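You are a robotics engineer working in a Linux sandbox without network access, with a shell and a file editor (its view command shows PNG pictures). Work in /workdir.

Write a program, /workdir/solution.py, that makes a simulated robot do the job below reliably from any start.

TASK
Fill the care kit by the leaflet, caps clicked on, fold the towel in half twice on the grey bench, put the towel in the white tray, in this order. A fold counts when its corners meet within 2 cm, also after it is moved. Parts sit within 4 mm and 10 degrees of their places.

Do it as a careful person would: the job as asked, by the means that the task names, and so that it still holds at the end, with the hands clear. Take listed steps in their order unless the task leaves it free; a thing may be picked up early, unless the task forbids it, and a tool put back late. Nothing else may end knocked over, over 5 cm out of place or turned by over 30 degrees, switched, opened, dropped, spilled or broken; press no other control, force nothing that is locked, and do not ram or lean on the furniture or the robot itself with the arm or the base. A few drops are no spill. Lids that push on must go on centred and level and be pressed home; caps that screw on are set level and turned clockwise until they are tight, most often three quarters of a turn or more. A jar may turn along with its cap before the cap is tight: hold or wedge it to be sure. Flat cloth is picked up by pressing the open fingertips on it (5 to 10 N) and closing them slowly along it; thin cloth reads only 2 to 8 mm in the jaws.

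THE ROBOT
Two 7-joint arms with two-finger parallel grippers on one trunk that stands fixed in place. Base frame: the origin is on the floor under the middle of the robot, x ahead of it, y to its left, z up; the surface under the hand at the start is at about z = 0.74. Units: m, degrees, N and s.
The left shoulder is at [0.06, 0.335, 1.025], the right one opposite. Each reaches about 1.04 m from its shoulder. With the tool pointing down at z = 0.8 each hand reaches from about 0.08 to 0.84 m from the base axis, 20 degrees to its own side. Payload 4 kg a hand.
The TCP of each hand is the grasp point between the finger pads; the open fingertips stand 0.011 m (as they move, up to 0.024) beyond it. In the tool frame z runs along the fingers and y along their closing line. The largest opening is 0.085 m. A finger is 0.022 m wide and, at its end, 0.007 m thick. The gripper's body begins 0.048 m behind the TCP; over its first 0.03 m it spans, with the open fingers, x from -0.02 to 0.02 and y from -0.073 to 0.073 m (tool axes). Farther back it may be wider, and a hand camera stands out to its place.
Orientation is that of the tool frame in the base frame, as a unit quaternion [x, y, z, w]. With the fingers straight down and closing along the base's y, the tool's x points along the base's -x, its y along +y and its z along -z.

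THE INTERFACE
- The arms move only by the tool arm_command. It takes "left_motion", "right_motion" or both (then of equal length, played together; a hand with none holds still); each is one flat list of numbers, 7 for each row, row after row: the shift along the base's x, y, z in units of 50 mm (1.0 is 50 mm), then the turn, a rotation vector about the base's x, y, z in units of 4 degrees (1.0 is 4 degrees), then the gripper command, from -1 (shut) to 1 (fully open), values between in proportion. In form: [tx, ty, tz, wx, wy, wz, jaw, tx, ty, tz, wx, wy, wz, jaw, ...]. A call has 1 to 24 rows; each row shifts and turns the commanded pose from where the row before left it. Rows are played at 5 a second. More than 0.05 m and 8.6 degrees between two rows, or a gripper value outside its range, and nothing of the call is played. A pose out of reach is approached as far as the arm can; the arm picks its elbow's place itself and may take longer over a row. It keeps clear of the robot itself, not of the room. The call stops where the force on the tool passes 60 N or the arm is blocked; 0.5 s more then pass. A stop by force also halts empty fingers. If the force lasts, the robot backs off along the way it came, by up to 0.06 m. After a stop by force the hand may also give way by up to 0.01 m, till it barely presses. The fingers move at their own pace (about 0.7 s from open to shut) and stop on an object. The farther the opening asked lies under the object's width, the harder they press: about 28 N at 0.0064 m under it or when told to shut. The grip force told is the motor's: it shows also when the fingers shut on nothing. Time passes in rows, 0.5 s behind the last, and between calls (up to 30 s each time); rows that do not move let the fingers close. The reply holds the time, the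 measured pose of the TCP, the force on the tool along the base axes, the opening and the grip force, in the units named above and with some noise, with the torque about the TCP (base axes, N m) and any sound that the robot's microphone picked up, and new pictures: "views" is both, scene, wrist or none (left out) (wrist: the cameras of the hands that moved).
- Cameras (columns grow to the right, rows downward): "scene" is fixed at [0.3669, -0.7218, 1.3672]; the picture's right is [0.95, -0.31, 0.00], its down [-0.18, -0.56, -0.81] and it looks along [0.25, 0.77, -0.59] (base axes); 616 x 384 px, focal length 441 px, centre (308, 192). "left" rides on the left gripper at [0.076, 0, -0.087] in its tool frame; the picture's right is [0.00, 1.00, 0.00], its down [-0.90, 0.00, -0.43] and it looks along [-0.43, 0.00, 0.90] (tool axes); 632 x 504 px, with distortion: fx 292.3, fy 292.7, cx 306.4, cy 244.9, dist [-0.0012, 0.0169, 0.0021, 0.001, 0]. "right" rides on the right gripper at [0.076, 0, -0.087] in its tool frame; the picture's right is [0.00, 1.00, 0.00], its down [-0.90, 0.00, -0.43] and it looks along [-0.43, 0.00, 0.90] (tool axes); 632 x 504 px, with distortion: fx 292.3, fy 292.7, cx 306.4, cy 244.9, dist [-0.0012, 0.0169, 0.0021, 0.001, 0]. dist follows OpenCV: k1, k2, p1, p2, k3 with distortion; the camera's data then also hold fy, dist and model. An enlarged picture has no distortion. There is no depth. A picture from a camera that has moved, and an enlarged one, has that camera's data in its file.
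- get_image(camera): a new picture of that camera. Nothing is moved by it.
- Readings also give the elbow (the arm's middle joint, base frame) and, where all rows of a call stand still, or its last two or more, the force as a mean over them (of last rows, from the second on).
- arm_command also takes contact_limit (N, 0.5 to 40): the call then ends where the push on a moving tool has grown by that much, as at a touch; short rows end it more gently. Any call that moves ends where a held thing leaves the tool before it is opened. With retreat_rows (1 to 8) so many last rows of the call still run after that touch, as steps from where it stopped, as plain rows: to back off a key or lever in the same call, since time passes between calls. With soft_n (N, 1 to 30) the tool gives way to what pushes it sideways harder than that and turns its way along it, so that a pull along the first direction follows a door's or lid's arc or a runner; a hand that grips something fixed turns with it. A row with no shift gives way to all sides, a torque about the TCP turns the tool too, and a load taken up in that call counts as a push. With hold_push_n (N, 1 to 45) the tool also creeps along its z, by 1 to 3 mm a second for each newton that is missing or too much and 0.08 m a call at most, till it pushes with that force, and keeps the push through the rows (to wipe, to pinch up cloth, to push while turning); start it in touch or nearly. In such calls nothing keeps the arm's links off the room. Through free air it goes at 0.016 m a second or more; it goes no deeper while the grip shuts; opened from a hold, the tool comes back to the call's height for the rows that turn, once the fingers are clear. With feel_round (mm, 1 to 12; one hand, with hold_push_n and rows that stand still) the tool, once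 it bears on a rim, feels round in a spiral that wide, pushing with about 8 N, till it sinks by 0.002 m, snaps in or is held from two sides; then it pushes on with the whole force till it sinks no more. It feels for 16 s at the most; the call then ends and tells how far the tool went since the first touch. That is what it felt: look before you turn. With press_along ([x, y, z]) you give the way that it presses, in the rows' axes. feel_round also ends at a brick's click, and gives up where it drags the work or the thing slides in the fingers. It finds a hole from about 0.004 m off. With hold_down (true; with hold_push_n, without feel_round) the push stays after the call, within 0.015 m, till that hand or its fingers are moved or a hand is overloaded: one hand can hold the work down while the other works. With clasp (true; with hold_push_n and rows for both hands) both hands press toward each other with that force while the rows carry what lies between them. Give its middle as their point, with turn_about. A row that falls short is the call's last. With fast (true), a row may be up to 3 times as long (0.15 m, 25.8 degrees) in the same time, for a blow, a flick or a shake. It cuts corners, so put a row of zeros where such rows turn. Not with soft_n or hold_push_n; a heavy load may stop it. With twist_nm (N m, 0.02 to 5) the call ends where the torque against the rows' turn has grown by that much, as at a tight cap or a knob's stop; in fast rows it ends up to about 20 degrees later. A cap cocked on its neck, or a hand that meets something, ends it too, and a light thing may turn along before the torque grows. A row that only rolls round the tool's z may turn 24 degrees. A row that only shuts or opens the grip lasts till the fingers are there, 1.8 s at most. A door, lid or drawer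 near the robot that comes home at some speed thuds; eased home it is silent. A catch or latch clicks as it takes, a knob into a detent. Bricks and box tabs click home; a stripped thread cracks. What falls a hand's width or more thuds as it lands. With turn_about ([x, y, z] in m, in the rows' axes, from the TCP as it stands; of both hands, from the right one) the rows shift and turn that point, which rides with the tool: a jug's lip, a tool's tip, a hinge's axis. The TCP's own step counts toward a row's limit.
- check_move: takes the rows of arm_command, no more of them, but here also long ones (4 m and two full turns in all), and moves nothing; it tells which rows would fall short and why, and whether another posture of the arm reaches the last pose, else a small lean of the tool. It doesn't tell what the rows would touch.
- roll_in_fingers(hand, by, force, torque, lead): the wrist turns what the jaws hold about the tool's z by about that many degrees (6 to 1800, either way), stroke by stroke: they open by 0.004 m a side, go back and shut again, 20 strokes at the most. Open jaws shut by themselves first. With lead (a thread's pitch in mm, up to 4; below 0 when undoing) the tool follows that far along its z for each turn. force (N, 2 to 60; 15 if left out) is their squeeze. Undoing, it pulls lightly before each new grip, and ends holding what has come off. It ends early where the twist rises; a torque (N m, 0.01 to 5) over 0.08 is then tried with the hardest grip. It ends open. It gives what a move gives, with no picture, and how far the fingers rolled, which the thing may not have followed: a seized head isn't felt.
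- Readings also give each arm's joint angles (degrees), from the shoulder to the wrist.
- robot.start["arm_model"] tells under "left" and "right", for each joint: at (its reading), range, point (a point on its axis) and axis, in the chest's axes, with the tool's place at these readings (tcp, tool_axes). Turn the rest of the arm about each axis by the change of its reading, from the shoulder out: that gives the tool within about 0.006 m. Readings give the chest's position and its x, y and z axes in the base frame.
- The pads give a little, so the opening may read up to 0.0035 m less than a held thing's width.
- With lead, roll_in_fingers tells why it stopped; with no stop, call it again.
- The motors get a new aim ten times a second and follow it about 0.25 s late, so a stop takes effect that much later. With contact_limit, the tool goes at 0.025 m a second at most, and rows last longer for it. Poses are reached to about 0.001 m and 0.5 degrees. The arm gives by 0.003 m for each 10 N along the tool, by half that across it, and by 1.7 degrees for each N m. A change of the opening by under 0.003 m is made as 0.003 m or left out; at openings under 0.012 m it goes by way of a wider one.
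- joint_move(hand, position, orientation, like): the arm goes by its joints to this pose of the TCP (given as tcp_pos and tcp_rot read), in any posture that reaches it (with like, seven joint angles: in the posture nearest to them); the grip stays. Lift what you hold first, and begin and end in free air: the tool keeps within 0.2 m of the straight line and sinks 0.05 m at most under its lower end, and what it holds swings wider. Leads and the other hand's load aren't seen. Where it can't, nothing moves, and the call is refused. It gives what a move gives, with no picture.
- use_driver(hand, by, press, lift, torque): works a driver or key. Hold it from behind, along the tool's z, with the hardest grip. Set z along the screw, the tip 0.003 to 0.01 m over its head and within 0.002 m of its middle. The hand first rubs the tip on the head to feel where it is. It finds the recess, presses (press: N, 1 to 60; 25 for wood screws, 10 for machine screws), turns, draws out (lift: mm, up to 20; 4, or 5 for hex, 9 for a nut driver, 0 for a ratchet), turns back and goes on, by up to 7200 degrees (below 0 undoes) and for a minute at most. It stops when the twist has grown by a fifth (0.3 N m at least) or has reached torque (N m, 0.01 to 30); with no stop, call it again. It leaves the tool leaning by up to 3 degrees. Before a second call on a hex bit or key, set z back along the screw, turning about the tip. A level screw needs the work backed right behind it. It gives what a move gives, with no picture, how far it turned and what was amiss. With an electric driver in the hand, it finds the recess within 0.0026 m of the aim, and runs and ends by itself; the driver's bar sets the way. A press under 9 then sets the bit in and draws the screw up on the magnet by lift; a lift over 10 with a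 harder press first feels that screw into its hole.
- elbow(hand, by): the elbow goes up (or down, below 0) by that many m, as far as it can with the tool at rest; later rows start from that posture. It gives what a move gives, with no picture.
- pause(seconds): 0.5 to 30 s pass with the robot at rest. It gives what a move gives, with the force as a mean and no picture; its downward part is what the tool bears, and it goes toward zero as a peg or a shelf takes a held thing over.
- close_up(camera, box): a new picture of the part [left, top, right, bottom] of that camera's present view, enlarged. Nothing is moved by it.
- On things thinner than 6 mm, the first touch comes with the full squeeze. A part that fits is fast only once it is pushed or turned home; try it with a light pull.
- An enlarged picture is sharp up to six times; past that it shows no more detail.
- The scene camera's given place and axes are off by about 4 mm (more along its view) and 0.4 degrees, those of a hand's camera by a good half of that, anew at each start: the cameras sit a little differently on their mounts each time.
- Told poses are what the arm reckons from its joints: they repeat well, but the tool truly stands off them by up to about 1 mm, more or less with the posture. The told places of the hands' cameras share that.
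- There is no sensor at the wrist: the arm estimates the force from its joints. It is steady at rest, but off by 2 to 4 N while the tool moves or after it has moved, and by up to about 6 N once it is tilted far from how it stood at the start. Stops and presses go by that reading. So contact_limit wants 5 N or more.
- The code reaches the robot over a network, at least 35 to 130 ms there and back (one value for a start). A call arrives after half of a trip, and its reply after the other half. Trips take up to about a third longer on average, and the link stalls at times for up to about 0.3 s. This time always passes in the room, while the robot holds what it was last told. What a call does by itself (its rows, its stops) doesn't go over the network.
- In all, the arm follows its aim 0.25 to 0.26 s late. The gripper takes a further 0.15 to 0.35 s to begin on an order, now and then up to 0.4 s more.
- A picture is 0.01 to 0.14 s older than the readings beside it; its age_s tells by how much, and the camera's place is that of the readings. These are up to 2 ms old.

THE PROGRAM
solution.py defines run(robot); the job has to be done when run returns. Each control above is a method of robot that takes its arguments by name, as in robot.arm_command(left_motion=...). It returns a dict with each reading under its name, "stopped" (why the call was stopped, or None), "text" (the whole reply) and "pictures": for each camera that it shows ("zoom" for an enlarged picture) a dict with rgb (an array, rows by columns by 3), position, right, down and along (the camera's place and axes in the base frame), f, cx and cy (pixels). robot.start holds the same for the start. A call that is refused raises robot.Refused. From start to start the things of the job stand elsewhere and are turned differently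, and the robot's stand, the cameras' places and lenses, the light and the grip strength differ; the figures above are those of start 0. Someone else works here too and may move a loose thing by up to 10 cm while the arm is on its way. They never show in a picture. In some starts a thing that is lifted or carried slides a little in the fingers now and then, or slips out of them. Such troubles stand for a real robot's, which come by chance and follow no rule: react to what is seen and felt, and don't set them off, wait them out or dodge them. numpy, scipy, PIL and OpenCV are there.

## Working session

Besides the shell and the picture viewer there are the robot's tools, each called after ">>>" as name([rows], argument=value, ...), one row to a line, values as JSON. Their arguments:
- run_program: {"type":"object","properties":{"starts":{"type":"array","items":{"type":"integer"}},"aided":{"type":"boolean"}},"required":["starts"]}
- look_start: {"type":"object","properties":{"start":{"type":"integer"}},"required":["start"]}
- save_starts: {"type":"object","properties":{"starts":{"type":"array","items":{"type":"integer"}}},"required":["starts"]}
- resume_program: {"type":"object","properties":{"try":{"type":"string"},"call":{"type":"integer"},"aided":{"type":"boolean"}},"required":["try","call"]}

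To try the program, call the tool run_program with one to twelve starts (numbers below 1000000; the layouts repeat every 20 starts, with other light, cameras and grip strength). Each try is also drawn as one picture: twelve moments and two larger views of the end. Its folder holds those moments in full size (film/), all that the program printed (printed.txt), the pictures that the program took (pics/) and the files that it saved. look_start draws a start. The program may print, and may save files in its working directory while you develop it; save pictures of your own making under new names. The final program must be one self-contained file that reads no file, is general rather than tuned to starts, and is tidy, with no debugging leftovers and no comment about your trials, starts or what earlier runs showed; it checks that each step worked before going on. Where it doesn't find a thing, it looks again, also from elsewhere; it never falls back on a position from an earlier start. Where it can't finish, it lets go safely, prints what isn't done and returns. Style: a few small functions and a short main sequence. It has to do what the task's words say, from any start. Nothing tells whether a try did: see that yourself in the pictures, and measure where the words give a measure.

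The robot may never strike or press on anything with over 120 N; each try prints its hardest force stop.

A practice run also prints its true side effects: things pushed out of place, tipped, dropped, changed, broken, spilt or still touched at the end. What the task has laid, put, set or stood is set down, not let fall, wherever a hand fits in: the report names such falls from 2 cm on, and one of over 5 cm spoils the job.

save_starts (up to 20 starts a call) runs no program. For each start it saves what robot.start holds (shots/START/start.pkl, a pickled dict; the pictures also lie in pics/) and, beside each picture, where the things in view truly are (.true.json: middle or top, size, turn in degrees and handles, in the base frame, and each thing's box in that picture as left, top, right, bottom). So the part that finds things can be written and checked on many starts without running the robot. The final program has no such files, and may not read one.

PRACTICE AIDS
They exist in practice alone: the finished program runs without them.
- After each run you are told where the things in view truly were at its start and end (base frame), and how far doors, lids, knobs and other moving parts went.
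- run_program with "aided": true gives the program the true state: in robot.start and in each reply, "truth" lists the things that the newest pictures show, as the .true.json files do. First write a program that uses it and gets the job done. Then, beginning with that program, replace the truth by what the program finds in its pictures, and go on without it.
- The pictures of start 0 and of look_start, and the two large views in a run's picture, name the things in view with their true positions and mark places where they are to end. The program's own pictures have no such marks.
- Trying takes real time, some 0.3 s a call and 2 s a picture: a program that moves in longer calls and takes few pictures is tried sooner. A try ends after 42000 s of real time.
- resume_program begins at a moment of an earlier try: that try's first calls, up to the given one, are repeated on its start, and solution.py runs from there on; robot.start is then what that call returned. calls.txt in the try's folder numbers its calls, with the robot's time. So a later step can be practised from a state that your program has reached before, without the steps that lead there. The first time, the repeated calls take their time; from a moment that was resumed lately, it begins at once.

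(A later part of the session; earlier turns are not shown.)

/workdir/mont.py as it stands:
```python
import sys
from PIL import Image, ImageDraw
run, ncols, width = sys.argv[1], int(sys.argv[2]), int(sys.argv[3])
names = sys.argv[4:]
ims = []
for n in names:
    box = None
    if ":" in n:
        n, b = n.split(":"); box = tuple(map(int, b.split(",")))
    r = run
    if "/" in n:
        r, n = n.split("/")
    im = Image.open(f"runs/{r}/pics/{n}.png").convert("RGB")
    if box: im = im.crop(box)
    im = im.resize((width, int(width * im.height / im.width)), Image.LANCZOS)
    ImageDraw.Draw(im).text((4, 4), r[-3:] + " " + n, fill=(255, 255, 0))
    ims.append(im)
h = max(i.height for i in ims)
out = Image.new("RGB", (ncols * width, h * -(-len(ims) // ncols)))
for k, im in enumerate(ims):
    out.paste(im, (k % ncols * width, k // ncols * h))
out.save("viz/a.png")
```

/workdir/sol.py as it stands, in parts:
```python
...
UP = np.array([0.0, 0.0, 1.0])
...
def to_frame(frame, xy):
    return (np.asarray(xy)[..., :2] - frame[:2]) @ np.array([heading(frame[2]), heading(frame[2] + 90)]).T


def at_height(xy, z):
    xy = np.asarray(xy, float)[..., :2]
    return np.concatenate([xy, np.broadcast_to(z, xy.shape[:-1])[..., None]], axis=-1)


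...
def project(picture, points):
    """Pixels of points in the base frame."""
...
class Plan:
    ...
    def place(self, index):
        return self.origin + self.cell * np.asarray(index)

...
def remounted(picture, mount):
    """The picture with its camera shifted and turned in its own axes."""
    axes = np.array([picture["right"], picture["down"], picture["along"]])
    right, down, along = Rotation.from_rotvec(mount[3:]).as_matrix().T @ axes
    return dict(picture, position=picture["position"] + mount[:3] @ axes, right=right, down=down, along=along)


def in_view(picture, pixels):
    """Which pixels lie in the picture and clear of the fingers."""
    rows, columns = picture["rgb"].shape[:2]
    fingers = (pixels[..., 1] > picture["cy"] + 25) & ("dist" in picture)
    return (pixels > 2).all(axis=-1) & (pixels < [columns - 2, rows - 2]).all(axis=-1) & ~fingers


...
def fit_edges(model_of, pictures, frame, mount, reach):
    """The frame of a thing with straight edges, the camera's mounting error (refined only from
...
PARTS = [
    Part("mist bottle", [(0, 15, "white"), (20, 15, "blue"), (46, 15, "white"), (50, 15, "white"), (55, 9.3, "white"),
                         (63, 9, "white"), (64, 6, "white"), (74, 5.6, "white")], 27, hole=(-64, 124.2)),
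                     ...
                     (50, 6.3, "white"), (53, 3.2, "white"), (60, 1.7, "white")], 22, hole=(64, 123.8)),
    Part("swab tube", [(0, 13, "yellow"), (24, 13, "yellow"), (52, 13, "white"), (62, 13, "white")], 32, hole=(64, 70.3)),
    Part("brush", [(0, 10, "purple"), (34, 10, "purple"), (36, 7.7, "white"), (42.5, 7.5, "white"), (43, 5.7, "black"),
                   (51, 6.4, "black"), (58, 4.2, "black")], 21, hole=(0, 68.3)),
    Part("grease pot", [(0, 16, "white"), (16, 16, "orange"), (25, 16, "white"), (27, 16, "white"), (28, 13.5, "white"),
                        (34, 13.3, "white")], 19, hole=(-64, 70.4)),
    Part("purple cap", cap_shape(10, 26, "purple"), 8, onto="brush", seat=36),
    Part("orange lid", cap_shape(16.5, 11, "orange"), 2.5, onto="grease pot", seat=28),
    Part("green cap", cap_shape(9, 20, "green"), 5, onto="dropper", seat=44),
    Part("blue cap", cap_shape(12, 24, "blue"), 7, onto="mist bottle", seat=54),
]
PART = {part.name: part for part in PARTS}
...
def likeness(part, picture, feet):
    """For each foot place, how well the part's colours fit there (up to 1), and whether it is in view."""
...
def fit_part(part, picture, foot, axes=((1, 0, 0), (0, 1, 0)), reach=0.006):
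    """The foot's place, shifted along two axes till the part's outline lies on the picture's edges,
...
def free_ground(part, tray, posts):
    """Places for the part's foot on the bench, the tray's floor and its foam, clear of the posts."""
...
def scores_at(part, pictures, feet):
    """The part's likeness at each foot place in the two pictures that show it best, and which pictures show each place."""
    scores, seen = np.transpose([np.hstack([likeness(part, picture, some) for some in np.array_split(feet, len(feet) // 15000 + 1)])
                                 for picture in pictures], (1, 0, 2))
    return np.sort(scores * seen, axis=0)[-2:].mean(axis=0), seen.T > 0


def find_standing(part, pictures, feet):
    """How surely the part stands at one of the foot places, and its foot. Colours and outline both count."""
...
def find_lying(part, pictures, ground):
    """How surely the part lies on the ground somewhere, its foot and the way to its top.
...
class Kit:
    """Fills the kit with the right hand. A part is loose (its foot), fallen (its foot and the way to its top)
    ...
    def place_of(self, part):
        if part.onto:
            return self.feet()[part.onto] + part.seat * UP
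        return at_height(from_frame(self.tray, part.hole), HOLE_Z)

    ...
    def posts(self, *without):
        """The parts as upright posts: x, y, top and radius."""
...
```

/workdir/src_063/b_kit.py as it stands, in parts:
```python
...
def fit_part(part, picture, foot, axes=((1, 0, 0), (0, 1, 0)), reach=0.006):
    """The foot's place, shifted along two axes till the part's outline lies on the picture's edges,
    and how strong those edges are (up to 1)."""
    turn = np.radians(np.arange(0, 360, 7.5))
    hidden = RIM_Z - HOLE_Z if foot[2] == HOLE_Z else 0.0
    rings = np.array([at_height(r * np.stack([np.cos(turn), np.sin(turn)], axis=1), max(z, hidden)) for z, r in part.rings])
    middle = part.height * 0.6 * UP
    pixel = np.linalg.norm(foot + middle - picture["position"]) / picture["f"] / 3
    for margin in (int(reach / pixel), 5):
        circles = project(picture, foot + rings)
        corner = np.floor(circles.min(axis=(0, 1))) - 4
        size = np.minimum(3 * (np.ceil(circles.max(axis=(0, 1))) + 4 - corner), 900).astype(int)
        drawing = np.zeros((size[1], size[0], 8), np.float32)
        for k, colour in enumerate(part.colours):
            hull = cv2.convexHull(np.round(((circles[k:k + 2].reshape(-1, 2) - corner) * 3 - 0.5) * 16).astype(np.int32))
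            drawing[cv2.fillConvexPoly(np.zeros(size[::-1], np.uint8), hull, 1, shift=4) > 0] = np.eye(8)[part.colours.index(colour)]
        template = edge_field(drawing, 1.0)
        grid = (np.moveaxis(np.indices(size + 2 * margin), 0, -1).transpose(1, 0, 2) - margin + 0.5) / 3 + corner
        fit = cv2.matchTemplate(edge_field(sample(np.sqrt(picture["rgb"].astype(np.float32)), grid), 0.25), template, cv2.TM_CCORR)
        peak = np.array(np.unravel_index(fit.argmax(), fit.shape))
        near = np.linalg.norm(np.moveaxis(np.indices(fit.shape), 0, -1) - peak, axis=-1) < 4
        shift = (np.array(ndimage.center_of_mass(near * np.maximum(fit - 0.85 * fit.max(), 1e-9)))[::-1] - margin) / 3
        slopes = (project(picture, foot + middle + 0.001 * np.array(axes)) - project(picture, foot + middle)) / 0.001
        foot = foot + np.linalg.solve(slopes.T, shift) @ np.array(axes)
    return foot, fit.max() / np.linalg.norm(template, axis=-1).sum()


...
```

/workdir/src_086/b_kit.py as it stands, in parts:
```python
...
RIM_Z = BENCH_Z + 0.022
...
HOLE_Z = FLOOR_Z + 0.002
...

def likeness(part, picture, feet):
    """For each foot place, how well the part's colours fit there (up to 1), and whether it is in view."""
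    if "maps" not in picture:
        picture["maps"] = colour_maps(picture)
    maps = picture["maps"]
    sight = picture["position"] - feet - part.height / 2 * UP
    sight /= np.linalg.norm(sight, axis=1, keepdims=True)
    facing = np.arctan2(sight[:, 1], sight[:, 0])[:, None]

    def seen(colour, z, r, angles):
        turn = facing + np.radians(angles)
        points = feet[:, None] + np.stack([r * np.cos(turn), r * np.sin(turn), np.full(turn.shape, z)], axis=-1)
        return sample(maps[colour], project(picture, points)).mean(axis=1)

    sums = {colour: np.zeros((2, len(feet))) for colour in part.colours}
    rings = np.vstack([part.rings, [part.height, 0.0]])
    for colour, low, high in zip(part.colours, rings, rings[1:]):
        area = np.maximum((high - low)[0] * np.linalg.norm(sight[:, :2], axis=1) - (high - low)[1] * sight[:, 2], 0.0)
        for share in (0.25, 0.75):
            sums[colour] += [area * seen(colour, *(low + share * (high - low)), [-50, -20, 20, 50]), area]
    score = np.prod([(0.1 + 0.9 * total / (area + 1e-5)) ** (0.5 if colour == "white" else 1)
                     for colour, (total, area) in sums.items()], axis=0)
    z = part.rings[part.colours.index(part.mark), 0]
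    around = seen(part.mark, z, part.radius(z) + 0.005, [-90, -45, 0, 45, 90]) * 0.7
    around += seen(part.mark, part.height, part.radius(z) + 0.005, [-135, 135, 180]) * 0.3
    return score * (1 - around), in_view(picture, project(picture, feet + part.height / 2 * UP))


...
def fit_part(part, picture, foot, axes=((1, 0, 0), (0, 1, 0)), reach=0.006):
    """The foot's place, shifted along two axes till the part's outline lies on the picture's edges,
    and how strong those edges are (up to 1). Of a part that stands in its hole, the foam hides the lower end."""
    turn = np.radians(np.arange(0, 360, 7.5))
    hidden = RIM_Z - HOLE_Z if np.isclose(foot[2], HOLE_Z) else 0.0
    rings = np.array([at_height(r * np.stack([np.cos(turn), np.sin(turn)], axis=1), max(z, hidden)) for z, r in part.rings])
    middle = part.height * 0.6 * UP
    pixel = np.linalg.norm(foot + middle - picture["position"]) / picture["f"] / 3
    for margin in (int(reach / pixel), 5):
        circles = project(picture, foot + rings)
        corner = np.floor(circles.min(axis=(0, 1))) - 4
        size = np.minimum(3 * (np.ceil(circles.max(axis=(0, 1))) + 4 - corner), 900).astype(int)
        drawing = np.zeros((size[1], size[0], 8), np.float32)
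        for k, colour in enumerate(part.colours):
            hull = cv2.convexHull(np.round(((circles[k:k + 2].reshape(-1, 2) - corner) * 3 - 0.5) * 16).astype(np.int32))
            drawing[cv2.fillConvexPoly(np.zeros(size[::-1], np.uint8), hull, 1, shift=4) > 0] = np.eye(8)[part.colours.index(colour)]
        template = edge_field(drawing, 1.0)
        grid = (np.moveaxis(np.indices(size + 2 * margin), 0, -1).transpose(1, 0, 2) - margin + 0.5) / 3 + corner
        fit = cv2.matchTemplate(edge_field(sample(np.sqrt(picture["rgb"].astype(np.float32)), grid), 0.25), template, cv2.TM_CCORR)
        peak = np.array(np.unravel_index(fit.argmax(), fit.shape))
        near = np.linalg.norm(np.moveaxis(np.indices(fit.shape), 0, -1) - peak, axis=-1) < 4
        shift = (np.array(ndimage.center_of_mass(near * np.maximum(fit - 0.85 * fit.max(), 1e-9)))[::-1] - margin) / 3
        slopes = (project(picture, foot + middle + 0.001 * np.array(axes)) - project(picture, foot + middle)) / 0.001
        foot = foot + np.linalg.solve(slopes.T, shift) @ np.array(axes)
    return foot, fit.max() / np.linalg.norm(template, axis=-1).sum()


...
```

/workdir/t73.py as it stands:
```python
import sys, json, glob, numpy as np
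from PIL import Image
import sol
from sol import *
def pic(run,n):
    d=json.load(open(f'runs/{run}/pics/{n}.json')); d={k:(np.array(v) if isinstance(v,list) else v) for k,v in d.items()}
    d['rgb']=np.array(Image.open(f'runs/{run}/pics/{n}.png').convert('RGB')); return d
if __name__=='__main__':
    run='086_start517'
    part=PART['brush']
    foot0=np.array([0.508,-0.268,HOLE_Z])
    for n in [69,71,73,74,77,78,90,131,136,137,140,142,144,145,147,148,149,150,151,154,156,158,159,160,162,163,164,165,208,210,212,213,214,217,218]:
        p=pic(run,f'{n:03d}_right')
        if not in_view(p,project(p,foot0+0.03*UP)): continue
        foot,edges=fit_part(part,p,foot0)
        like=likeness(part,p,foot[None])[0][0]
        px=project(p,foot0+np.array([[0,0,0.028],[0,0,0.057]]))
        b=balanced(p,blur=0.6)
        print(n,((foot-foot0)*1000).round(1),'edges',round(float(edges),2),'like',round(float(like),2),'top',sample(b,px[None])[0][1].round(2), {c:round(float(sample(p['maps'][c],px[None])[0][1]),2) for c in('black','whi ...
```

```bash
cd /workdir && cat > t74.py <<'EOF'
from t73 import *
run='086_start517'
class A: mount={'right':np.zeros(6)}
def replay(ns,placed):
    pics=[pic(run,f'{n:03d}_right') for n in ns]
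    guess=np.array([0.544,-0.326,31.0])
    tray,mount,share=fit_edges(tray_edges,pics,guess,np.zeros(6),0.012)
    print('tray',tray.round(4),(mount*1000).round(1),share)
    pics=[remounted(p,mount) for p in pics]
    kit=Kit(A()); kit.tray=tray
    for n in placed:
        p=PART[n]; f=kit.place_of(p); kit.placed[n]=np.r_[to_frame(tray,f),f[2]]
    part=PART['brush']; place=kit.place_of(part); print('place',place.round(4))
    feet=ground=free_ground(part,tray,kit.posts())
    feet=np.vstack([feet[np.linalg.norm(feet[:, :2] - place[:2], axis=1) > 0.004], place])
    score,seen=scores_at(part,pics,feet)
    print('score at place',score[-1],'best',score.max(),feet[score.argmax()].round(4))
    print(find_standing(part,pics,feet))
    print(find_lying(part,pics,ground))
    for p in pics:
        if in_view(p,project(p,place+0.03*UP)):
            f,e=fit_part(part,p,place); print('   ',((f-place)*1000).round(1),round(float(e),2),likeness(part,p,place[None])[0].round(2))
    return kit,pics
if __name__=='__main__':
    kit,pics=replay([71,73,74,75,77,78],['mist bottle','blower','dropper','swab tube'])
    p=remounted(pic(run,'069_right'),kit.arms.mount['right'])
    kit,pics=replay([212,213,214,216,217,218],['mist bottle','blower','dropper','swab tube','grease pot','orange lid','green cap','blue cap'])
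EOF
python3 t74.py; python3 mont.py 086_start517 6 266 125_right 126_right 128_right 131_right 136_right 137_right 140_right 142_right 144_right 145_right 147_right 148_right 149_right 150_right 151_right 154_right 156_right 158_right 159_right 160_right 162_right 163_right 164_right 165_right
```

```text
tray [ 0.5447 -0.3277 31.2868] [ 1.4 -0.2 -1.6  2.2  3.9  1.2] 0.9481792717086834
place [ 0.5092 -0.2694  0.746 ]
score at place 0.2884348001154696 best 0.4251586693453563 [ 0.5087 -0.2737  0.762 ]
(np.float64(0.08641653032896336), array([ 0.50785365, -0.26784162,  0.762     ]))
(np.float64(0.01491606623256346), array([ 0.51230038, -0.28070689,  0.772     ]), array([-3.42020143e-01,  9.39692621e-01,  1.94289029e-16]))
    [-1.2 -0.   0. ] 0.5 [0.25]
    [-2.3  0.6  0. ] 0.38 [0.17]
    [ 0.3 -1.2  0. ] 0.32 [0.2]
    [-1.5  0.7  0. ] 0.47 [0.33]
    [-1.7 -0.4  0. ] 0.38 [0.23]
tray [ 0.5446 -0.3276 31.2152] [ 1.2 -0.1 -1.4  3.1  4.2  2. ] 0.9401114206128134
place [ 0.5092 -0.2692  0.746 ]
score at place 0.26820896034889696 best 0.41840487369787804 [ 0.5116 -0.2736  0.762 ]
(np.float64(0.07036876736422071), array([ 0.50806098, -0.26928904,  0.746     ]))
(np.float64(0.01662294663827217), array([ 0.51442292, -0.29625073,  0.772     ]), array([-2.58819045e-01,  9.65925826e-01,  1.38777878e-16]))
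    [-1.8  0.5  0. ] 0.33 [0.25]
    [-2.8  0.9  0. ] 0.34 [0.14]
    [-1.1 -0.1  0. ] 0.51 [0.28]
    [-1.1 -0.3  0. ] 0.44 [0.26]
    [-1.7 -0.4  0. ] 0.37 [0.23]
```

View /workdir/viz/a.png

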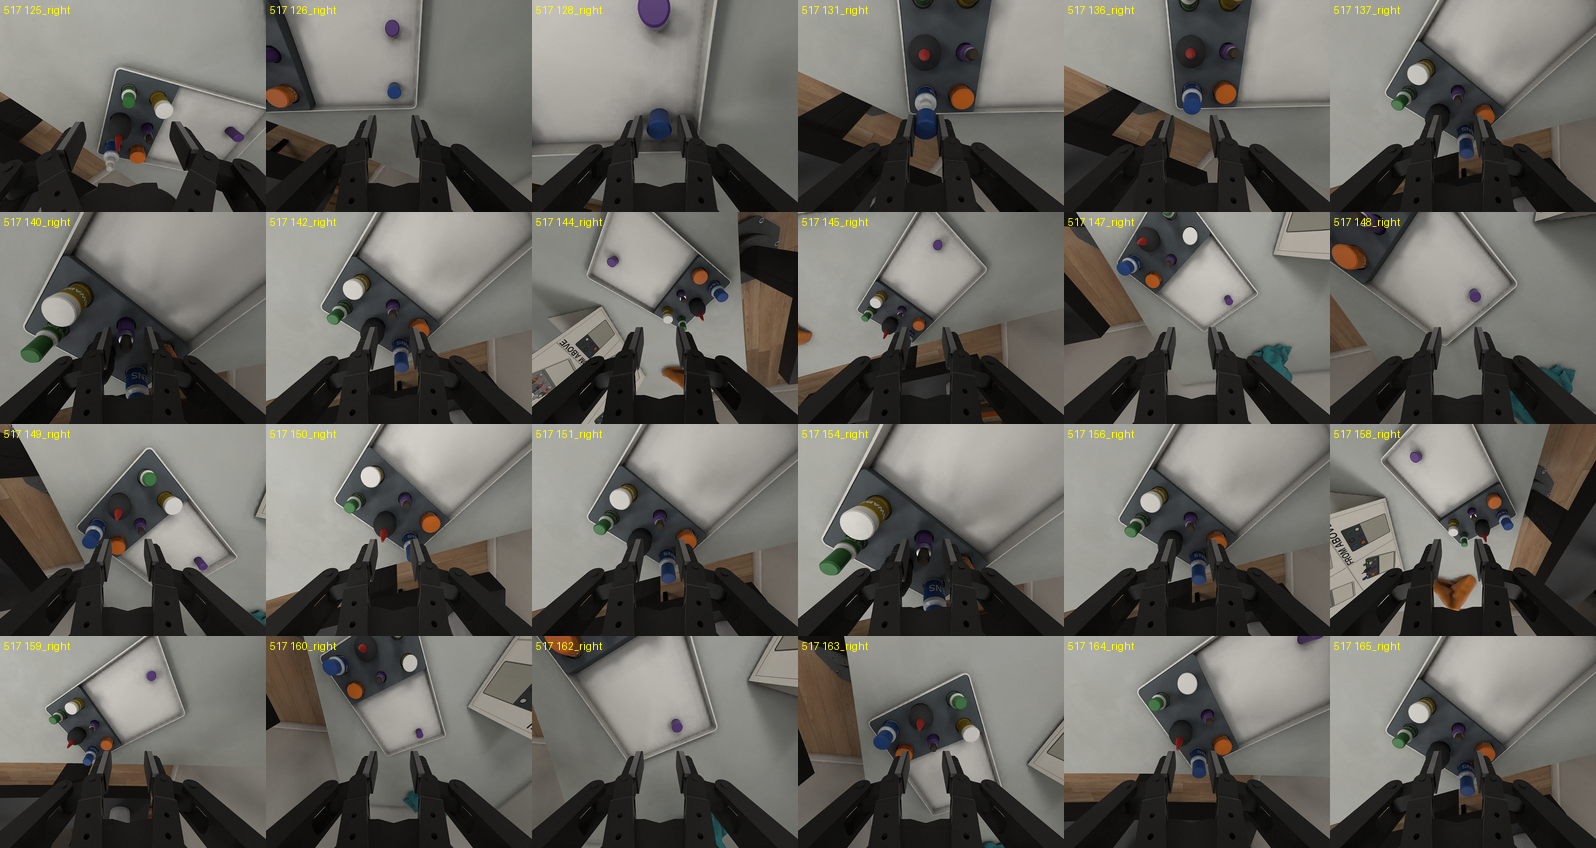

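```bash
cd /workdir && cat ed.py && python3 - <<'EOF'
s=open('src/b_kit.py').read()
old='''        for share in (0.25, 0.75):
            sums[colour] += [area * seen(colour, *(low + share * (high - low)), [-50, -20, 20, 50]), area]
'''
new='''        for z, r in (low + share * (high - low) for share in (0.25, 0.75)):
            shown = area * (z > hidden_end(feet))
            sums[colour] += [shown * seen(colour, z, r, [-50, -20, 20, 50]), shown]
'''
assert old in s
s=s.replace(old,new)
old='''def likeness(part, picture, feet):'''
new='''def hidden_end(feet):
    """How much of a part's lower end the foam hides, which it does where the part stands in its hole."""
    return np.isclose(feet[..., 2], HOLE_Z) * (RIM_Z - HOLE_Z)


def likeness(part, picture, feet):'''
s=s.replace(old,new)
old='''    and how strong those edges are (up to 1). Of a part that stands in its hole, the foam hides the lower end."""
    turn = np.radians(np.arange(0, 360, 7.5))
    hidden = RIM_Z - HOLE_Z if np.isclose(foot[2], HOLE_Z) else 0.0
    rings = np.array([at_height(r * np.stack([np.cos(turn), np.sin(turn)], axis=1), max(z, hidden)) for z, r in part.rings])
'''
new='''    and how strong those edges are (up to 1)."""
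    turn = np.radians(np.arange(0, 360, 7.5))
    rings = np.array([at_height(r * np.stack([np.cos(turn), np.sin(turn)], axis=1), max(z, hidden_end(foot))) for z, r in part.rings])
'''
assert old in s
s=s.replace(old,new)
open('src/b_kit.py','w').write(s)
EOF
./build.sh; python3 t74.py; cat > t75.py <<'EOF'
from t74 import *
for ns in ([144,145,147,148,149,150],[158,159,160,162,163,164],[172,173,174,175,176,177],[185,186,188,189,190,191],[199,200,201,202,203,204]):
    try: replay(ns,['mist bottle','blower','dropper','swab tube','grease pot','orange lid','green cap','blue cap'])
    except Exception as e: print(ns,e)
EOF
python3 t75.py | grep -v '^    '
```

```text
"""tiny edit helper: with Ed(path) as e: e.rep(a,b); e.between(start,end,new)"""
class Ed:
    def __init__(s,p): s.p=p; s.s=open(p).read()
    def __enter__(s): return s
    def __exit__(s,t,*a):
        if t is None: open(s.p,'w').write(s.s)
    def rep(s,a,b,n=1):
        assert s.s.count(a)==n,(a,s.s.count(a)); s.s=s.s.replace(a,b)
    def between(s,a,b,new):
        assert s.s.count(a)==1,(a,s.s.count(a)); i=s.s.index(a); j=s.s.index(b,i+1); s.s=s.s[:i]+new+s.s[j:]
tray [ 0.5447 -0.3277 31.2868] [ 1.4 -0.2 -1.6  2.2  3.9  1.2] 0.9481792717086834
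place [ 0.5092 -0.2694  0.746 ]
score at place 0.37804602350039385 best 0.4251586693453563 [ 0.5087 -0.2737  0.762 ]
(np.float64(0.09568316982005512), array([ 0.50803686, -0.26939832,  0.746     ]))
(np.float64(0.01491606623256346), array([ 0.51230038, -0.28070689,  0.772     ]), array([-3.42020143e-01,  9.39692621e-01,  1.94289029e-16]))
    [-1.2 -0.   0. ] 0.5 [0.27]
    [-2.3  0.6  0. ] 0.38 [0.27]
    [ 0.3 -1.2  0. ] 0.32 [0.33]
    [-1.5  0.7  0. ] 0.47 [0.42]
    [-1.7 -0.4  0. ] 0.38 [0.34]
tray [ 0.5446 -0.3276 31.2152] [ 1.2 -0.1 -1.4  3.1  4.2  2. ] 0.9401114206128134
place [ 0.5092 -0.2692  0.746 ]
score at place 0.39452143815118346 best 0.41840487369787804 [ 0.5116 -0.2736  0.762 ]
(np.float64(0.10350879875655351), array([ 0.50806098, -0.26928904,  0.746     ]))
(np.float64(0.01662294663827217), array([ 0.51442292, -0.29625073,  0.772     ]), array([-2.58819045e-01,  9.65925826e-01,  1.38777878e-16]))
    [-1.8  0.5  0. ] 0.33 [0.4]
    [-2.8  0.9  0. ] 0.34 [0.22]
    [-1.1 -0.1  0. ] 0.51 [0.3]
    [-1.1 -0.3  0. ] 0.44 [0.39]
    [-1.7 -0.4  0. ] 0.37 [0.35]
tray [ 0.5446 -0.3275 31.3099] [ 0.6 -0.3 -1.8  2.1  5.8  0.3] 0.9438058748403576
place [ 0.5091 -0.2692  0.746 ]
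score at place 0.3924690633702618 best 0.4367166301698445 [ 0.5116 -0.2735  0.762 ]
(np.float64(0.07127932551502734), array([ 0.507107  , -0.26908355,  0.746     ]))
(np.float64(0.02115764179357803), array([ 0.53694503, -0.28535285,  0.772     ]), array([-8.66025404e-01,  5.00000000e-01,  9.71445147e-17]))
tray [ 0.5449 -0.3274 31.2459] [ 1.5 -0.4 -1.8  2.1  2.7  1.1] 0.9274406332453826
place [ 0.5095 -0.269   0.746 ]
score at place 0.37879191002144713 best 0.44731533468915397 [ 0.5089 -0.2734  0.762 ]
(np.float64(0.08760692484440713), array([ 0.50844035, -0.26952923,  0.746     ]))
(np.float64(0.016264369209776273), array([ 0.52842984, -0.28626018,  0.772     ]), array([-7.66044443e-01,  6.42787610e-01,  1.66533454e-16]))
tray [ 0.5448 -0.3275 31.2745] [ 1.2 -0.2 -1.4  2.5  4.2  1. ] 0.9367088607594937
place [ 0.5094 -0.2692  0.746 ]
score at place 0.4042601503340397 best 0.43952661230243223 [ 0.5088 -0.2735  0.762 ]
(np.float64(0.10753974305406051), array([ 0.5082639 , -0.26935622,  0.746     ]))
(np.float64(0.012641702525052726), array([ 0.51377975, -0.29223805,  0.772     ]), array([-2.58819045e-01,  9.65925826e-01,  1.38777878e-16]))
tray [ 0.5449 -0.3277 31.2072] [ 1.4 -0.1 -1.8  2.3  3.9  1.5] 0.9348659003831418
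place [ 0.5095 -0.2692  0.746 ]
score at place 0.4171768616944509 best 0.48078550400095116 [ 0.5089 -0.2737  0.762 ]
(np.float64(0.07854752712998096), array([ 0.50784688, -0.26942482,  0.746     ]))
(np.float64(0.016941207906240513), array([ 0.53531582, -0.28806119,  0.772     ]), array([-8.19152044e-01,  5.73576436e-01,  1.80411242e-16]))
tray [ 0.5447 -0.3274 31.3042] [ 0.9  0.1 -1.5  2.7  4.9  0.8] 0.9290407358738502
place [ 0.5092 -0.269   0.746 ]
score at place 0.37261415523162267 best 0.4839287378315542 [ 0.5087 -0.2734  0.762 ]
(np.float64(0.10149101347584927), array([ 0.51021034, -0.26739772,  0.762     ]))
(np.float64(0.016385191265371836), array([ 0.52822155, -0.2865263 ,  0.772     ]), array([-7.66044443e-01,  6.42787610e-01,  1.66533454e-16]))
```

```bash
cd /workdir && cat src/c_towel.py
```

```text
# ---------------------------------------------------------------- the towel

TOWEL_SIDE = 0.297
PLY = 0.0012
PRESS = 9.0
BITE = 0.044
TILT, FLAT = 45.0, 72.0
AHEAD, DEPTH = 0.024, 0.022
FLAPS = {"clean": 0.07, "creased": 0.082, "missed": 0.092}
CLEAR_OF_EDGE = ((0.05, 0.09, 40), (0.065, 0.03, FLAT), (0.055, -0.04, 90))
WEDGE = ((0.004, -0.04, 100), (0.004, -0.024, 100), (0.011, -0.014, 100), (0.011, -0.006, 100), (0.003, 0.0, 100), (0.003, 0.001, FLAT))
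SHORT_WEDGE = ((0.004, -0.04, 100), (0.004, -0.016, 100), (0.006, -0.008, 100), (0.003, 0.0, 100), (0.003, 0.009, 80), (-0.007, 0.009, FLAT))
PEEL = ((0.04, 0.03, 40), (0.12, 0.04, 0), (0.25, 0.042, -35), (0.63, 0.042, -40),
        (0.8, 0.038, -40), (0.95, 0.03, -40), (1.0, 0.018, -40), (1.0, 0.014, -40))
LIFT = ((0.0, 0.02, FLAT, 0), (0.1, 0.08, 45, 0), (0.35, 0.17, 12, 15), (0.6, 0.23, -4, 50), (1.0, 0.25, -10, 90))
LAY = ((1.0, 1.8, 1.0), (1.0, 1.0, 1.0), (0.7, 0.8, 0.85), (0.4, 0.58, 0.55), (0.15, 0.3, 0.2), (0.0, 0.0, 0.0))
SWERVE = {0: -4.0, 90: 4.0, -90: -2.0}
LAY_TILTS = ((48, 45), (45, 37), (43, 29), (41, 21), (42, 45), (36, 42))
OUT_OF_TRAY = (0.045, 0.01, 9.0)
CREEP, CREEP_ASIDE = (0.002, 0.01), 0.0035
STACK_GRIP = (0.015, 0.032)
THICKNESS = {1: (0.0011, 0.0025), 2: (0.0021, 0.006), 4: (0.0034, 0.008)}
X, Y = np.eye(2)

# How the left hand takes so many layers over the bench's left edge: how far from their corner,
# with what overhang in each try, and with the towel at what angle.
EdgeGrip = collections.namedtuple("EdgeGrip", "layers ahead overhangs angle")
CLEAN = EdgeGrip(1, 0.031, (0.027, 0.017, 0.027), 0.0)
CREASED = EdgeGrip(1, 0.03, (0.017, 0.027, 0.014), 0.0)
STRIP = EdgeGrip(2, 0.058, (0.027, 0.031, 0.035), 0.0)
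SQUARE = EdgeGrip(4, 0.049, (0.031, 0.031, 0.031), -8.0)


class Spoilt(Exception):
    """The towel is not held or does not lie as it should."""


def bench_edges(corner, camera):
    """The bench's front and left edges, from the corner where they meet; from outside, its side would confuse."""
    x, y = to_frame(corner, camera)
    run = np.linspace(0.01, 0.4, 60)
    return [(0, -s, BENCH_Z, 1, 0) for s in run[:60 if x > 0 else 1]] + [(s, 0, BENCH_Z, 0, -1) for s in run[:60 if y < 0 else 1]]


def find_bench(picture):
    """The bench's front left corner as a frame, or None."""
    plan = Plan((0.4, 0.3), 0.45, 0.004, BENCH_Z)
    red, _, blue = np.moveaxis(plan.draw(picture, balanced(picture), 1e-3), -1, 0)
    grey = np.clip((blue - 0.45) / 0.25, 0, 1) * np.clip((1.15 - red / blue) / 0.1, 0, 1)
    clear = ndimage.minimum_filter(in_view(picture, project(picture, plan.points)), 7)
    front, left = [clear * sign * ndimage.gaussian_filter(grey, 1.0, order=order) for sign, order in ((1, (1, 0)), (-1, (0, 1)))]
    strength = np.minimum(ndimage.uniform_filter1d(front, 31, axis=1, origin=15), ndimage.uniform_filter1d(left, 31, axis=0, origin=-15))
    return np.r_[plan.place(np.unravel_index(strength.argmax(), strength.shape)), 0.0] if strength.max() > 0.15 else None


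def warmth(picture, white=None):
    rgb = balanced(picture, white)
    return np.log(rgb[..., 0] / rgb[..., 2])


def sight_ends(picture):
    """Where the lines of sight of an enlarged picture meet the level of the bench."""
    v, u = np.indices(picture["rgb"].shape[:2])[..., None] + 0.5
    sight = picture["f"] * picture["along"] + (u - picture["cx"]) * picture["right"] + (v - picture["cy"]) * picture["down"]
    return picture["position"] + sight * (BENCH_Z - picture["position"][2]) / np.minimum(sight[..., 2:], -1.0)


def lowest_point(picture, mask, place, reach):
    """The lowest pixel of a picture's mask within reach of a place, or None."""
    scale = picture["f"] / np.linalg.norm(place - picture["position"])
    labels = ndimage.label(mask, np.ones((3, 3)))[0]
    pixels = np.argwhere((labels > 0) & (np.bincount(labels.ravel())[labels] > 300))[:, ::-1] + 0.5
    pixels = pixels[np.linalg.norm(pixels - project(picture, place), axis=1) < reach * scale]
    if not len(pixels):
        return None
    return pixels[pixels[:, 1] > pixels[:, 1].max() - 0.001 * scale].mean(axis=0) + [0.0, 0.001 * scale]


def outline(plan, mask):
    """The outline of the largest patch, counter-clockwise, one point a millimetre, and its area."""
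    contours, _ = cv2.findContours((mask > 0.5).astype(np.uint8), cv2.RETR_EXTERNAL, cv2.CHAIN_APPROX_NONE)
    if not contours:
        return None, 0.0
    points = plan.place(max(contours, key=cv2.contourArea)[:, 0, ::-1])
    area = 0.5 * np.sum(points[:, 0] * np.roll(points[:, 1], -1) - points[:, 1] * np.roll(points[:, 0], -1))
    points = ndimage.gaussian_filter1d(points[::1 if area > 0 else -1], 1.5, axis=0, mode="wrap")
    points = np.vstack([points, points[:1]])
    run = np.r_[0, np.cumsum(np.linalg.norm(np.diff(points, axis=0), axis=1))]
    even = np.arange(0, max(run[-1], 0.002), 0.001)
    return np.stack([np.interp(even, run, points[:, k]) for k in (0, 1)], axis=1), abs(area)


def line_through(points):
    """A point and the direction of the best line, and the points' scatter about it."""
    middle = points.mean(axis=0)
    direction = np.linalg.svd(points - middle, full_matrices=False)[2][0]
    direction *= np.sign(direction @ (points[-1] - points[0])) or 1.0
    return middle, direction, np.std((points - middle) @ across(direction))


def crossing(p, u, q, v):
    return p + u * ((q - p) @ across(v)) / (u @ across(v))


class Tip:
    """A convex bend of the outline, with how much it looks like a corner of the towel."""

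    def __init__(self, points, index):
        self.index = index
        before = line_through(stretch_of(points, index - 45, 40))
        after = line_through(stretch_of(points, index + 6, 40))
        self.angle = 180.0 - wrap(bearing(after[1]) - bearing(before[1]))
        self.inward = unit(across(before[1]) + across(after[1]))
        self.place = points[index]
        self.quality = 0.0
        if 50 < self.angle < 135:
            apex = crossing(*before[:2], *after[:2])
            gap = np.linalg.norm(apex - points[index])
            self.quality = np.exp(-0.5 * (((self.angle - 90) / 14) ** 2 + (max(gap - 0.003, 0) / 0.004) ** 2
                                          + (max(before[2], after[2]) / 0.0015) ** 2))
            if gap < 0.006:
                self.place = apex


def tips(points):
    if points is None or len(points) < 100:
        return []
    ahead, behind = np.roll(points, -16, axis=0) - points, points - np.roll(points, 16, axis=0)
    turn = np.degrees(np.arctan2(behind[:, 0] * ahead[:, 1] - behind[:, 1] * ahead[:, 0], (ahead * behind).sum(axis=1)))
    peaks = (turn == ndimage.maximum_filter1d(turn, 31, mode="wrap")) & (turn > 28)
    return [Tip(points, int(i)) for i in np.flatnonzero(peaks)]


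def tip_near(points, place, inward, reach):
    """The outermost tip of an outline near a place, or None."""
    found = [t for t in tips(points) if t.inward @ inward > 0.7 and np.linalg.norm(t.place - place) < reach]
    print("   corner", [((t.place * 1000).round().tolist(), round(t.angle), round(float(t.quality), 2)) for t in found])
    return min(found, key=lambda t: t.place @ inward, default=None)


def stretch_of(points, first, count):
    """So many points of the outline from the first on, backward if the count is negative."""
    return points.take(range(first, first + count, np.sign(count)), axis=0, mode="wrap")


def bulge(points):
    """How far a stretch of the outline strays from its chord."""
    return np.abs((points - points[0]) @ across(unit(points[-1] - points[0]))).max()


def near_corners(points, area):
    """The near left and near right corners, if a whole edge runs between them and the right side edge is straight; else None.
    Between sharp corners the edge may have a pleat; on a towel that lies flat, the corners may be curled."""
    for right, left in itertools.permutations(tips(points), 2):
        run, span = (right.index - left.index) % len(points), np.linalg.norm(left.place - right.place)
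        if area > 0.052 and 66 < right.angle < 100 and right.quality > (0.1 if area > 0.075 else 0.3) \
                and abs(bearing(right.inward) - 45) < 30 and bulge(stretch_of(points, right.index, 110)) < 0.008 \
                and 0.272 - 0.07 * min(left.quality, right.quality) < span < 0.31 and run < 325 \
                and 60 < left.angle < 115 and bulge(stretch_of(points, left.index, run)) < 0.03:
            return [Corner(h, t.place, wrap(bearing(t.inward) + SIDE[h] * 45)) for h, t in zip(HANDS, (left, right))]
    return None


def outermost(points, corner, reach):
    """The point of the outline that lies farthest out at a corner, within reach of it, and how much of the corner is missing there."""
    axes = np.array([corner.point(1, 0), corner.point(0, 1)]) - corner.place
    near = [] if points is None else points[np.linalg.norm(points - corner.place, axis=1) < reach]
    if not len(near):
        raise Spoilt("a corner is not where it should be")
    place = near[(near @ axes.sum(axis=0)).argmin()]
    local = (points - place) @ axes.T
    edges = [local[(np.abs(local[:, k] - 0.055) < 0.025) & (local[:, 1 - k] < 0.02), 1 - k] for k in (0, 1)]
    return place, -0.707 * sum(np.median(edge) for edge in edges if len(edge))


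def outer_corner(points, corner):
    """The corner in which the outermost edges of all the layers at a corner would meet."""
    axes = np.array([corner.point(1, 0), corner.point(0, 1)]) - corner.place
    local = (points - corner.place) @ axes.T
    return corner.place + [local[np.abs(local[:, 1 - k]) < reach, k].min() for k, reach in enumerate((0.015, 0.03))] @ axes


def edge_points(points, first, last):
    """Two points of an edge that runs from one index of the outline to a later one, as tips."""
    ends = [Tip(points, index % len(points)) for index in (first, last)]
    inward = 0.707 * across(unit(points[ends[1].index] - points[ends[0].index]))
    for end in ends:
        end.place, end.inward, end.quality = points[end.index], inward, 0.0
    return ends


def grips(points, found, combed):
    """Pairs of tips to lift the towel by, each with its worth; from the first to the second the towel is on the left.
    A whole edge is best. A corner's edge brings a whole edge out; once the towel is combed, its nearest tip is a corner.
    Edges are taken well away from their corners, which a pinch would crease. A heap is taken by its longest, sharpest lobes."""
    middle, area = points.mean(axis=0), cv2.contourArea(points.astype(np.float32))
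    for a in found:
        for b in found:
            run, span = (b.index - a.index) % len(points), np.linalg.norm(b.place - a.place)
            if 0.25 < span < 0.325 and run < 350 and bulge(stretch_of(points, a.index, run)) < 0.025 and area > 0.05 \
                    and max(abs(a.angle - 90), abs(b.angle - 90)) < 28 and max(a.quality, b.quality) > 0.3:
                yield (3 + a.quality + b.quality - abs(span - TOWEL_SIDE) / 0.04, *edge_points(points, a.index + 55, b.index - 55))
            elif 0.08 < span and run < len(points) / 2:
                lobes = sum(min(np.linalg.norm(t.place - middle), 0.13) - max(t.angle, 45) / 1000 for t in (a, b))
                yield 10 * lobes - 5 * span - 0.6, a, b
        trailing = combed and a.angle < 115 and a.place[0] < points[:, 0].min() + 0.005
        for way in (1, -1) * int(trailing or a.quality > 0.35):
            arm = next((n for n in range(60, 260, 5) if bulge(stretch_of(points, a.index, way * n)) > 0.004 + 3e-5 * n), 260)
            if arm > 125 or trailing:
                far = np.clip(arm - 15, 130, 230)
                ends = edge_points(points, *sorted(a.index + way * n for n in (min(far - 95, 55), far)))
                yield (1 + 0.5 * max(a.quality, trailing) + arm / 400 + 0.15 * (ends[way > 0].place[1] > a.place[1]), *ends)


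def ranked(points, found, combed, creased):
    """The grips with their worth, the best first. The near edge, which was combed last, is the likeliest to be clean.
    The creased side of the towel should not come to the left hand."""
    options = []
    for worth, a, b in grips(points, found, combed):
        for grip in (Grip(a, b, 1.0), Grip(b, a, -1.0)):
            _, angle, _, inward = grip.line()
            bonus = 0.3 * inward[0] * (worth > 1) - 0.3 * max(creased @ heading(angle), 0.0) - 0.02 * abs(angle - 90) / 90
            options += [(worth + bonus, grip)] * int(abs(angle - 90) < 115)
    return sorted(options, key=lambda option: -option[0])


def quad(points):
    """The outline's outermost points toward its four corners: near left, near right, far left, far right."""
    turn = cv2.minAreaRect((points * 1000).astype(np.float32))[2]
    ahead = heading((turn + 45) % 90 - 45)
    return np.array([points[np.argmax(points @ (x * ahead + y * across(ahead)))] for x in (-1, 1) for y in (1, -1)])


def neat(points, area, length):
    """Whether an outline is that of the towel folded to half its side by this length, with nothing standing out."""
    sides = np.sort(cv2.minAreaRect((points * 1000).astype(np.float32))[1]) / 1000 if area > 0.01 else np.zeros(2)
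    print("   neat", (sides * 1000).round().tolist(), round(area, 4), round(area / max(sides.prod(), 1e-6), 3))
    return (np.abs(sides - [TOWEL_SIDE / 2, length] - 0.008) < 0.022).all() and area > 0.82 * sides.prod()


def touch_pose(xy, up, yaw, lean, opening):
    """The pose with the lowest edge of the fingertips up above the bench at xy."""
    p = pose(at_height(xy, BENCH_Z + up), yaw, lean, opening)
    return changed(p, 0.009 * np.sin(np.radians(np.linalg.norm(lean))) * UP - finger_length(opening) * rotation(p).apply(UP))


def level_pose(hand, xy, up, yaw, opening=0.0, lean=(0.0, 0.0)):
    """The touch pose, leant further as the arm's reach needs; open fingertips stay level."""
    away = unit(xy - SHOULDER[hand][:2])
    p = within_reach(hand, touch_pose(xy, up, yaw, lean, opening), heading(yaw) * np.sign(heading(yaw) @ away) if opening else away)
    return touch_pose(xy, up, yaw, p[4:6], opening)


def pad_pose(corner, layers):
    """The left hand with its open fingertips just inside a near left corner of so many layers: one behind the other,
    or, to turn the folded towel, on both sides of its diagonal."""
    if layers == 4:
        return level_pose("left", corner.point(0.068, 0.074), layers * PLY, 135 + corner.angle, OPEN)
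    p = touch_pose(corner.point(0.06, 0.047), layers * PLY, 270 + corner.angle, (0.0, 0.0), OPEN)
    return within_reach("left", p, heading(corner.angle))


def opened(p, opening, side=0.0):
    """The pose with another opening in which that fingertip keeps its place."""
    new = changed(p, opening=opening)
    return changed(new, fingertip(p, side) - fingertip(new, side))


def face_pose(hand, xy, up, angle, opening=0.0, tilt=TILT, roll=0.0, back=0.0):
    """The hand at its own side of the towel, whose side edges run at angle, with the fingers leant inward
    by tilt and backward by back. The end of the lower pad is up above the bench at xy."""
    p = pose(UP, 180 + angle + SIDE[hand] * roll, tilt * heading(angle - SIDE[hand] * 90) - back * heading(angle), opening)
    return changed(p, at_height(xy, BENCH_Z + up) - fingertip(p, -SIDE[hand]))


def eased(hand, poses_of):
    """The poses that poses_of gives for the least backward lean at which the arm is at ease in them all."""
    options = map(poses_of, sorted(range(-20, 40), key=abs))
    return next((poses for poses in options if all(at_ease(hand, p) for p in poses)), poses_of(0))


def easy_face_pose(hand, xy, up, angle, tilt=TILT, roll=0.0, back=0.0):
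    return eased(hand, lambda more: [face_pose(hand, xy, up, angle, 0.0, tilt, roll, back + more)])[0]


class Corner:
    """A near corner of the towel on a hand's side."""

    def __init__(self, hand, place, angle):
        self.hand, self.place, self.angle = hand, place, angle

    def point(self, ahead, inward):
        return self.place + ahead * heading(self.angle) + inward * heading(self.angle - SIDE[self.hand] * 90)


class Grip:
    """A tip for each hand. The towel lies to the right of the line from the right hand to the left one, if the way is 1."""

    def __init__(self, left, right, way):
        self.ends, self.way = {"left": left, "right": right}, way

    def line(self):
        """Centre, angle and span of two pinches just inside the tips, and the direction into the towel."""
        left, right = [t.place + 0.026 * t.inward for t in self.ends.values()]
        return (left + right) / 2, 90 + wrap(bearing(left - right) - 90), np.linalg.norm(left - right), -self.way * across(unit(left - right))
```

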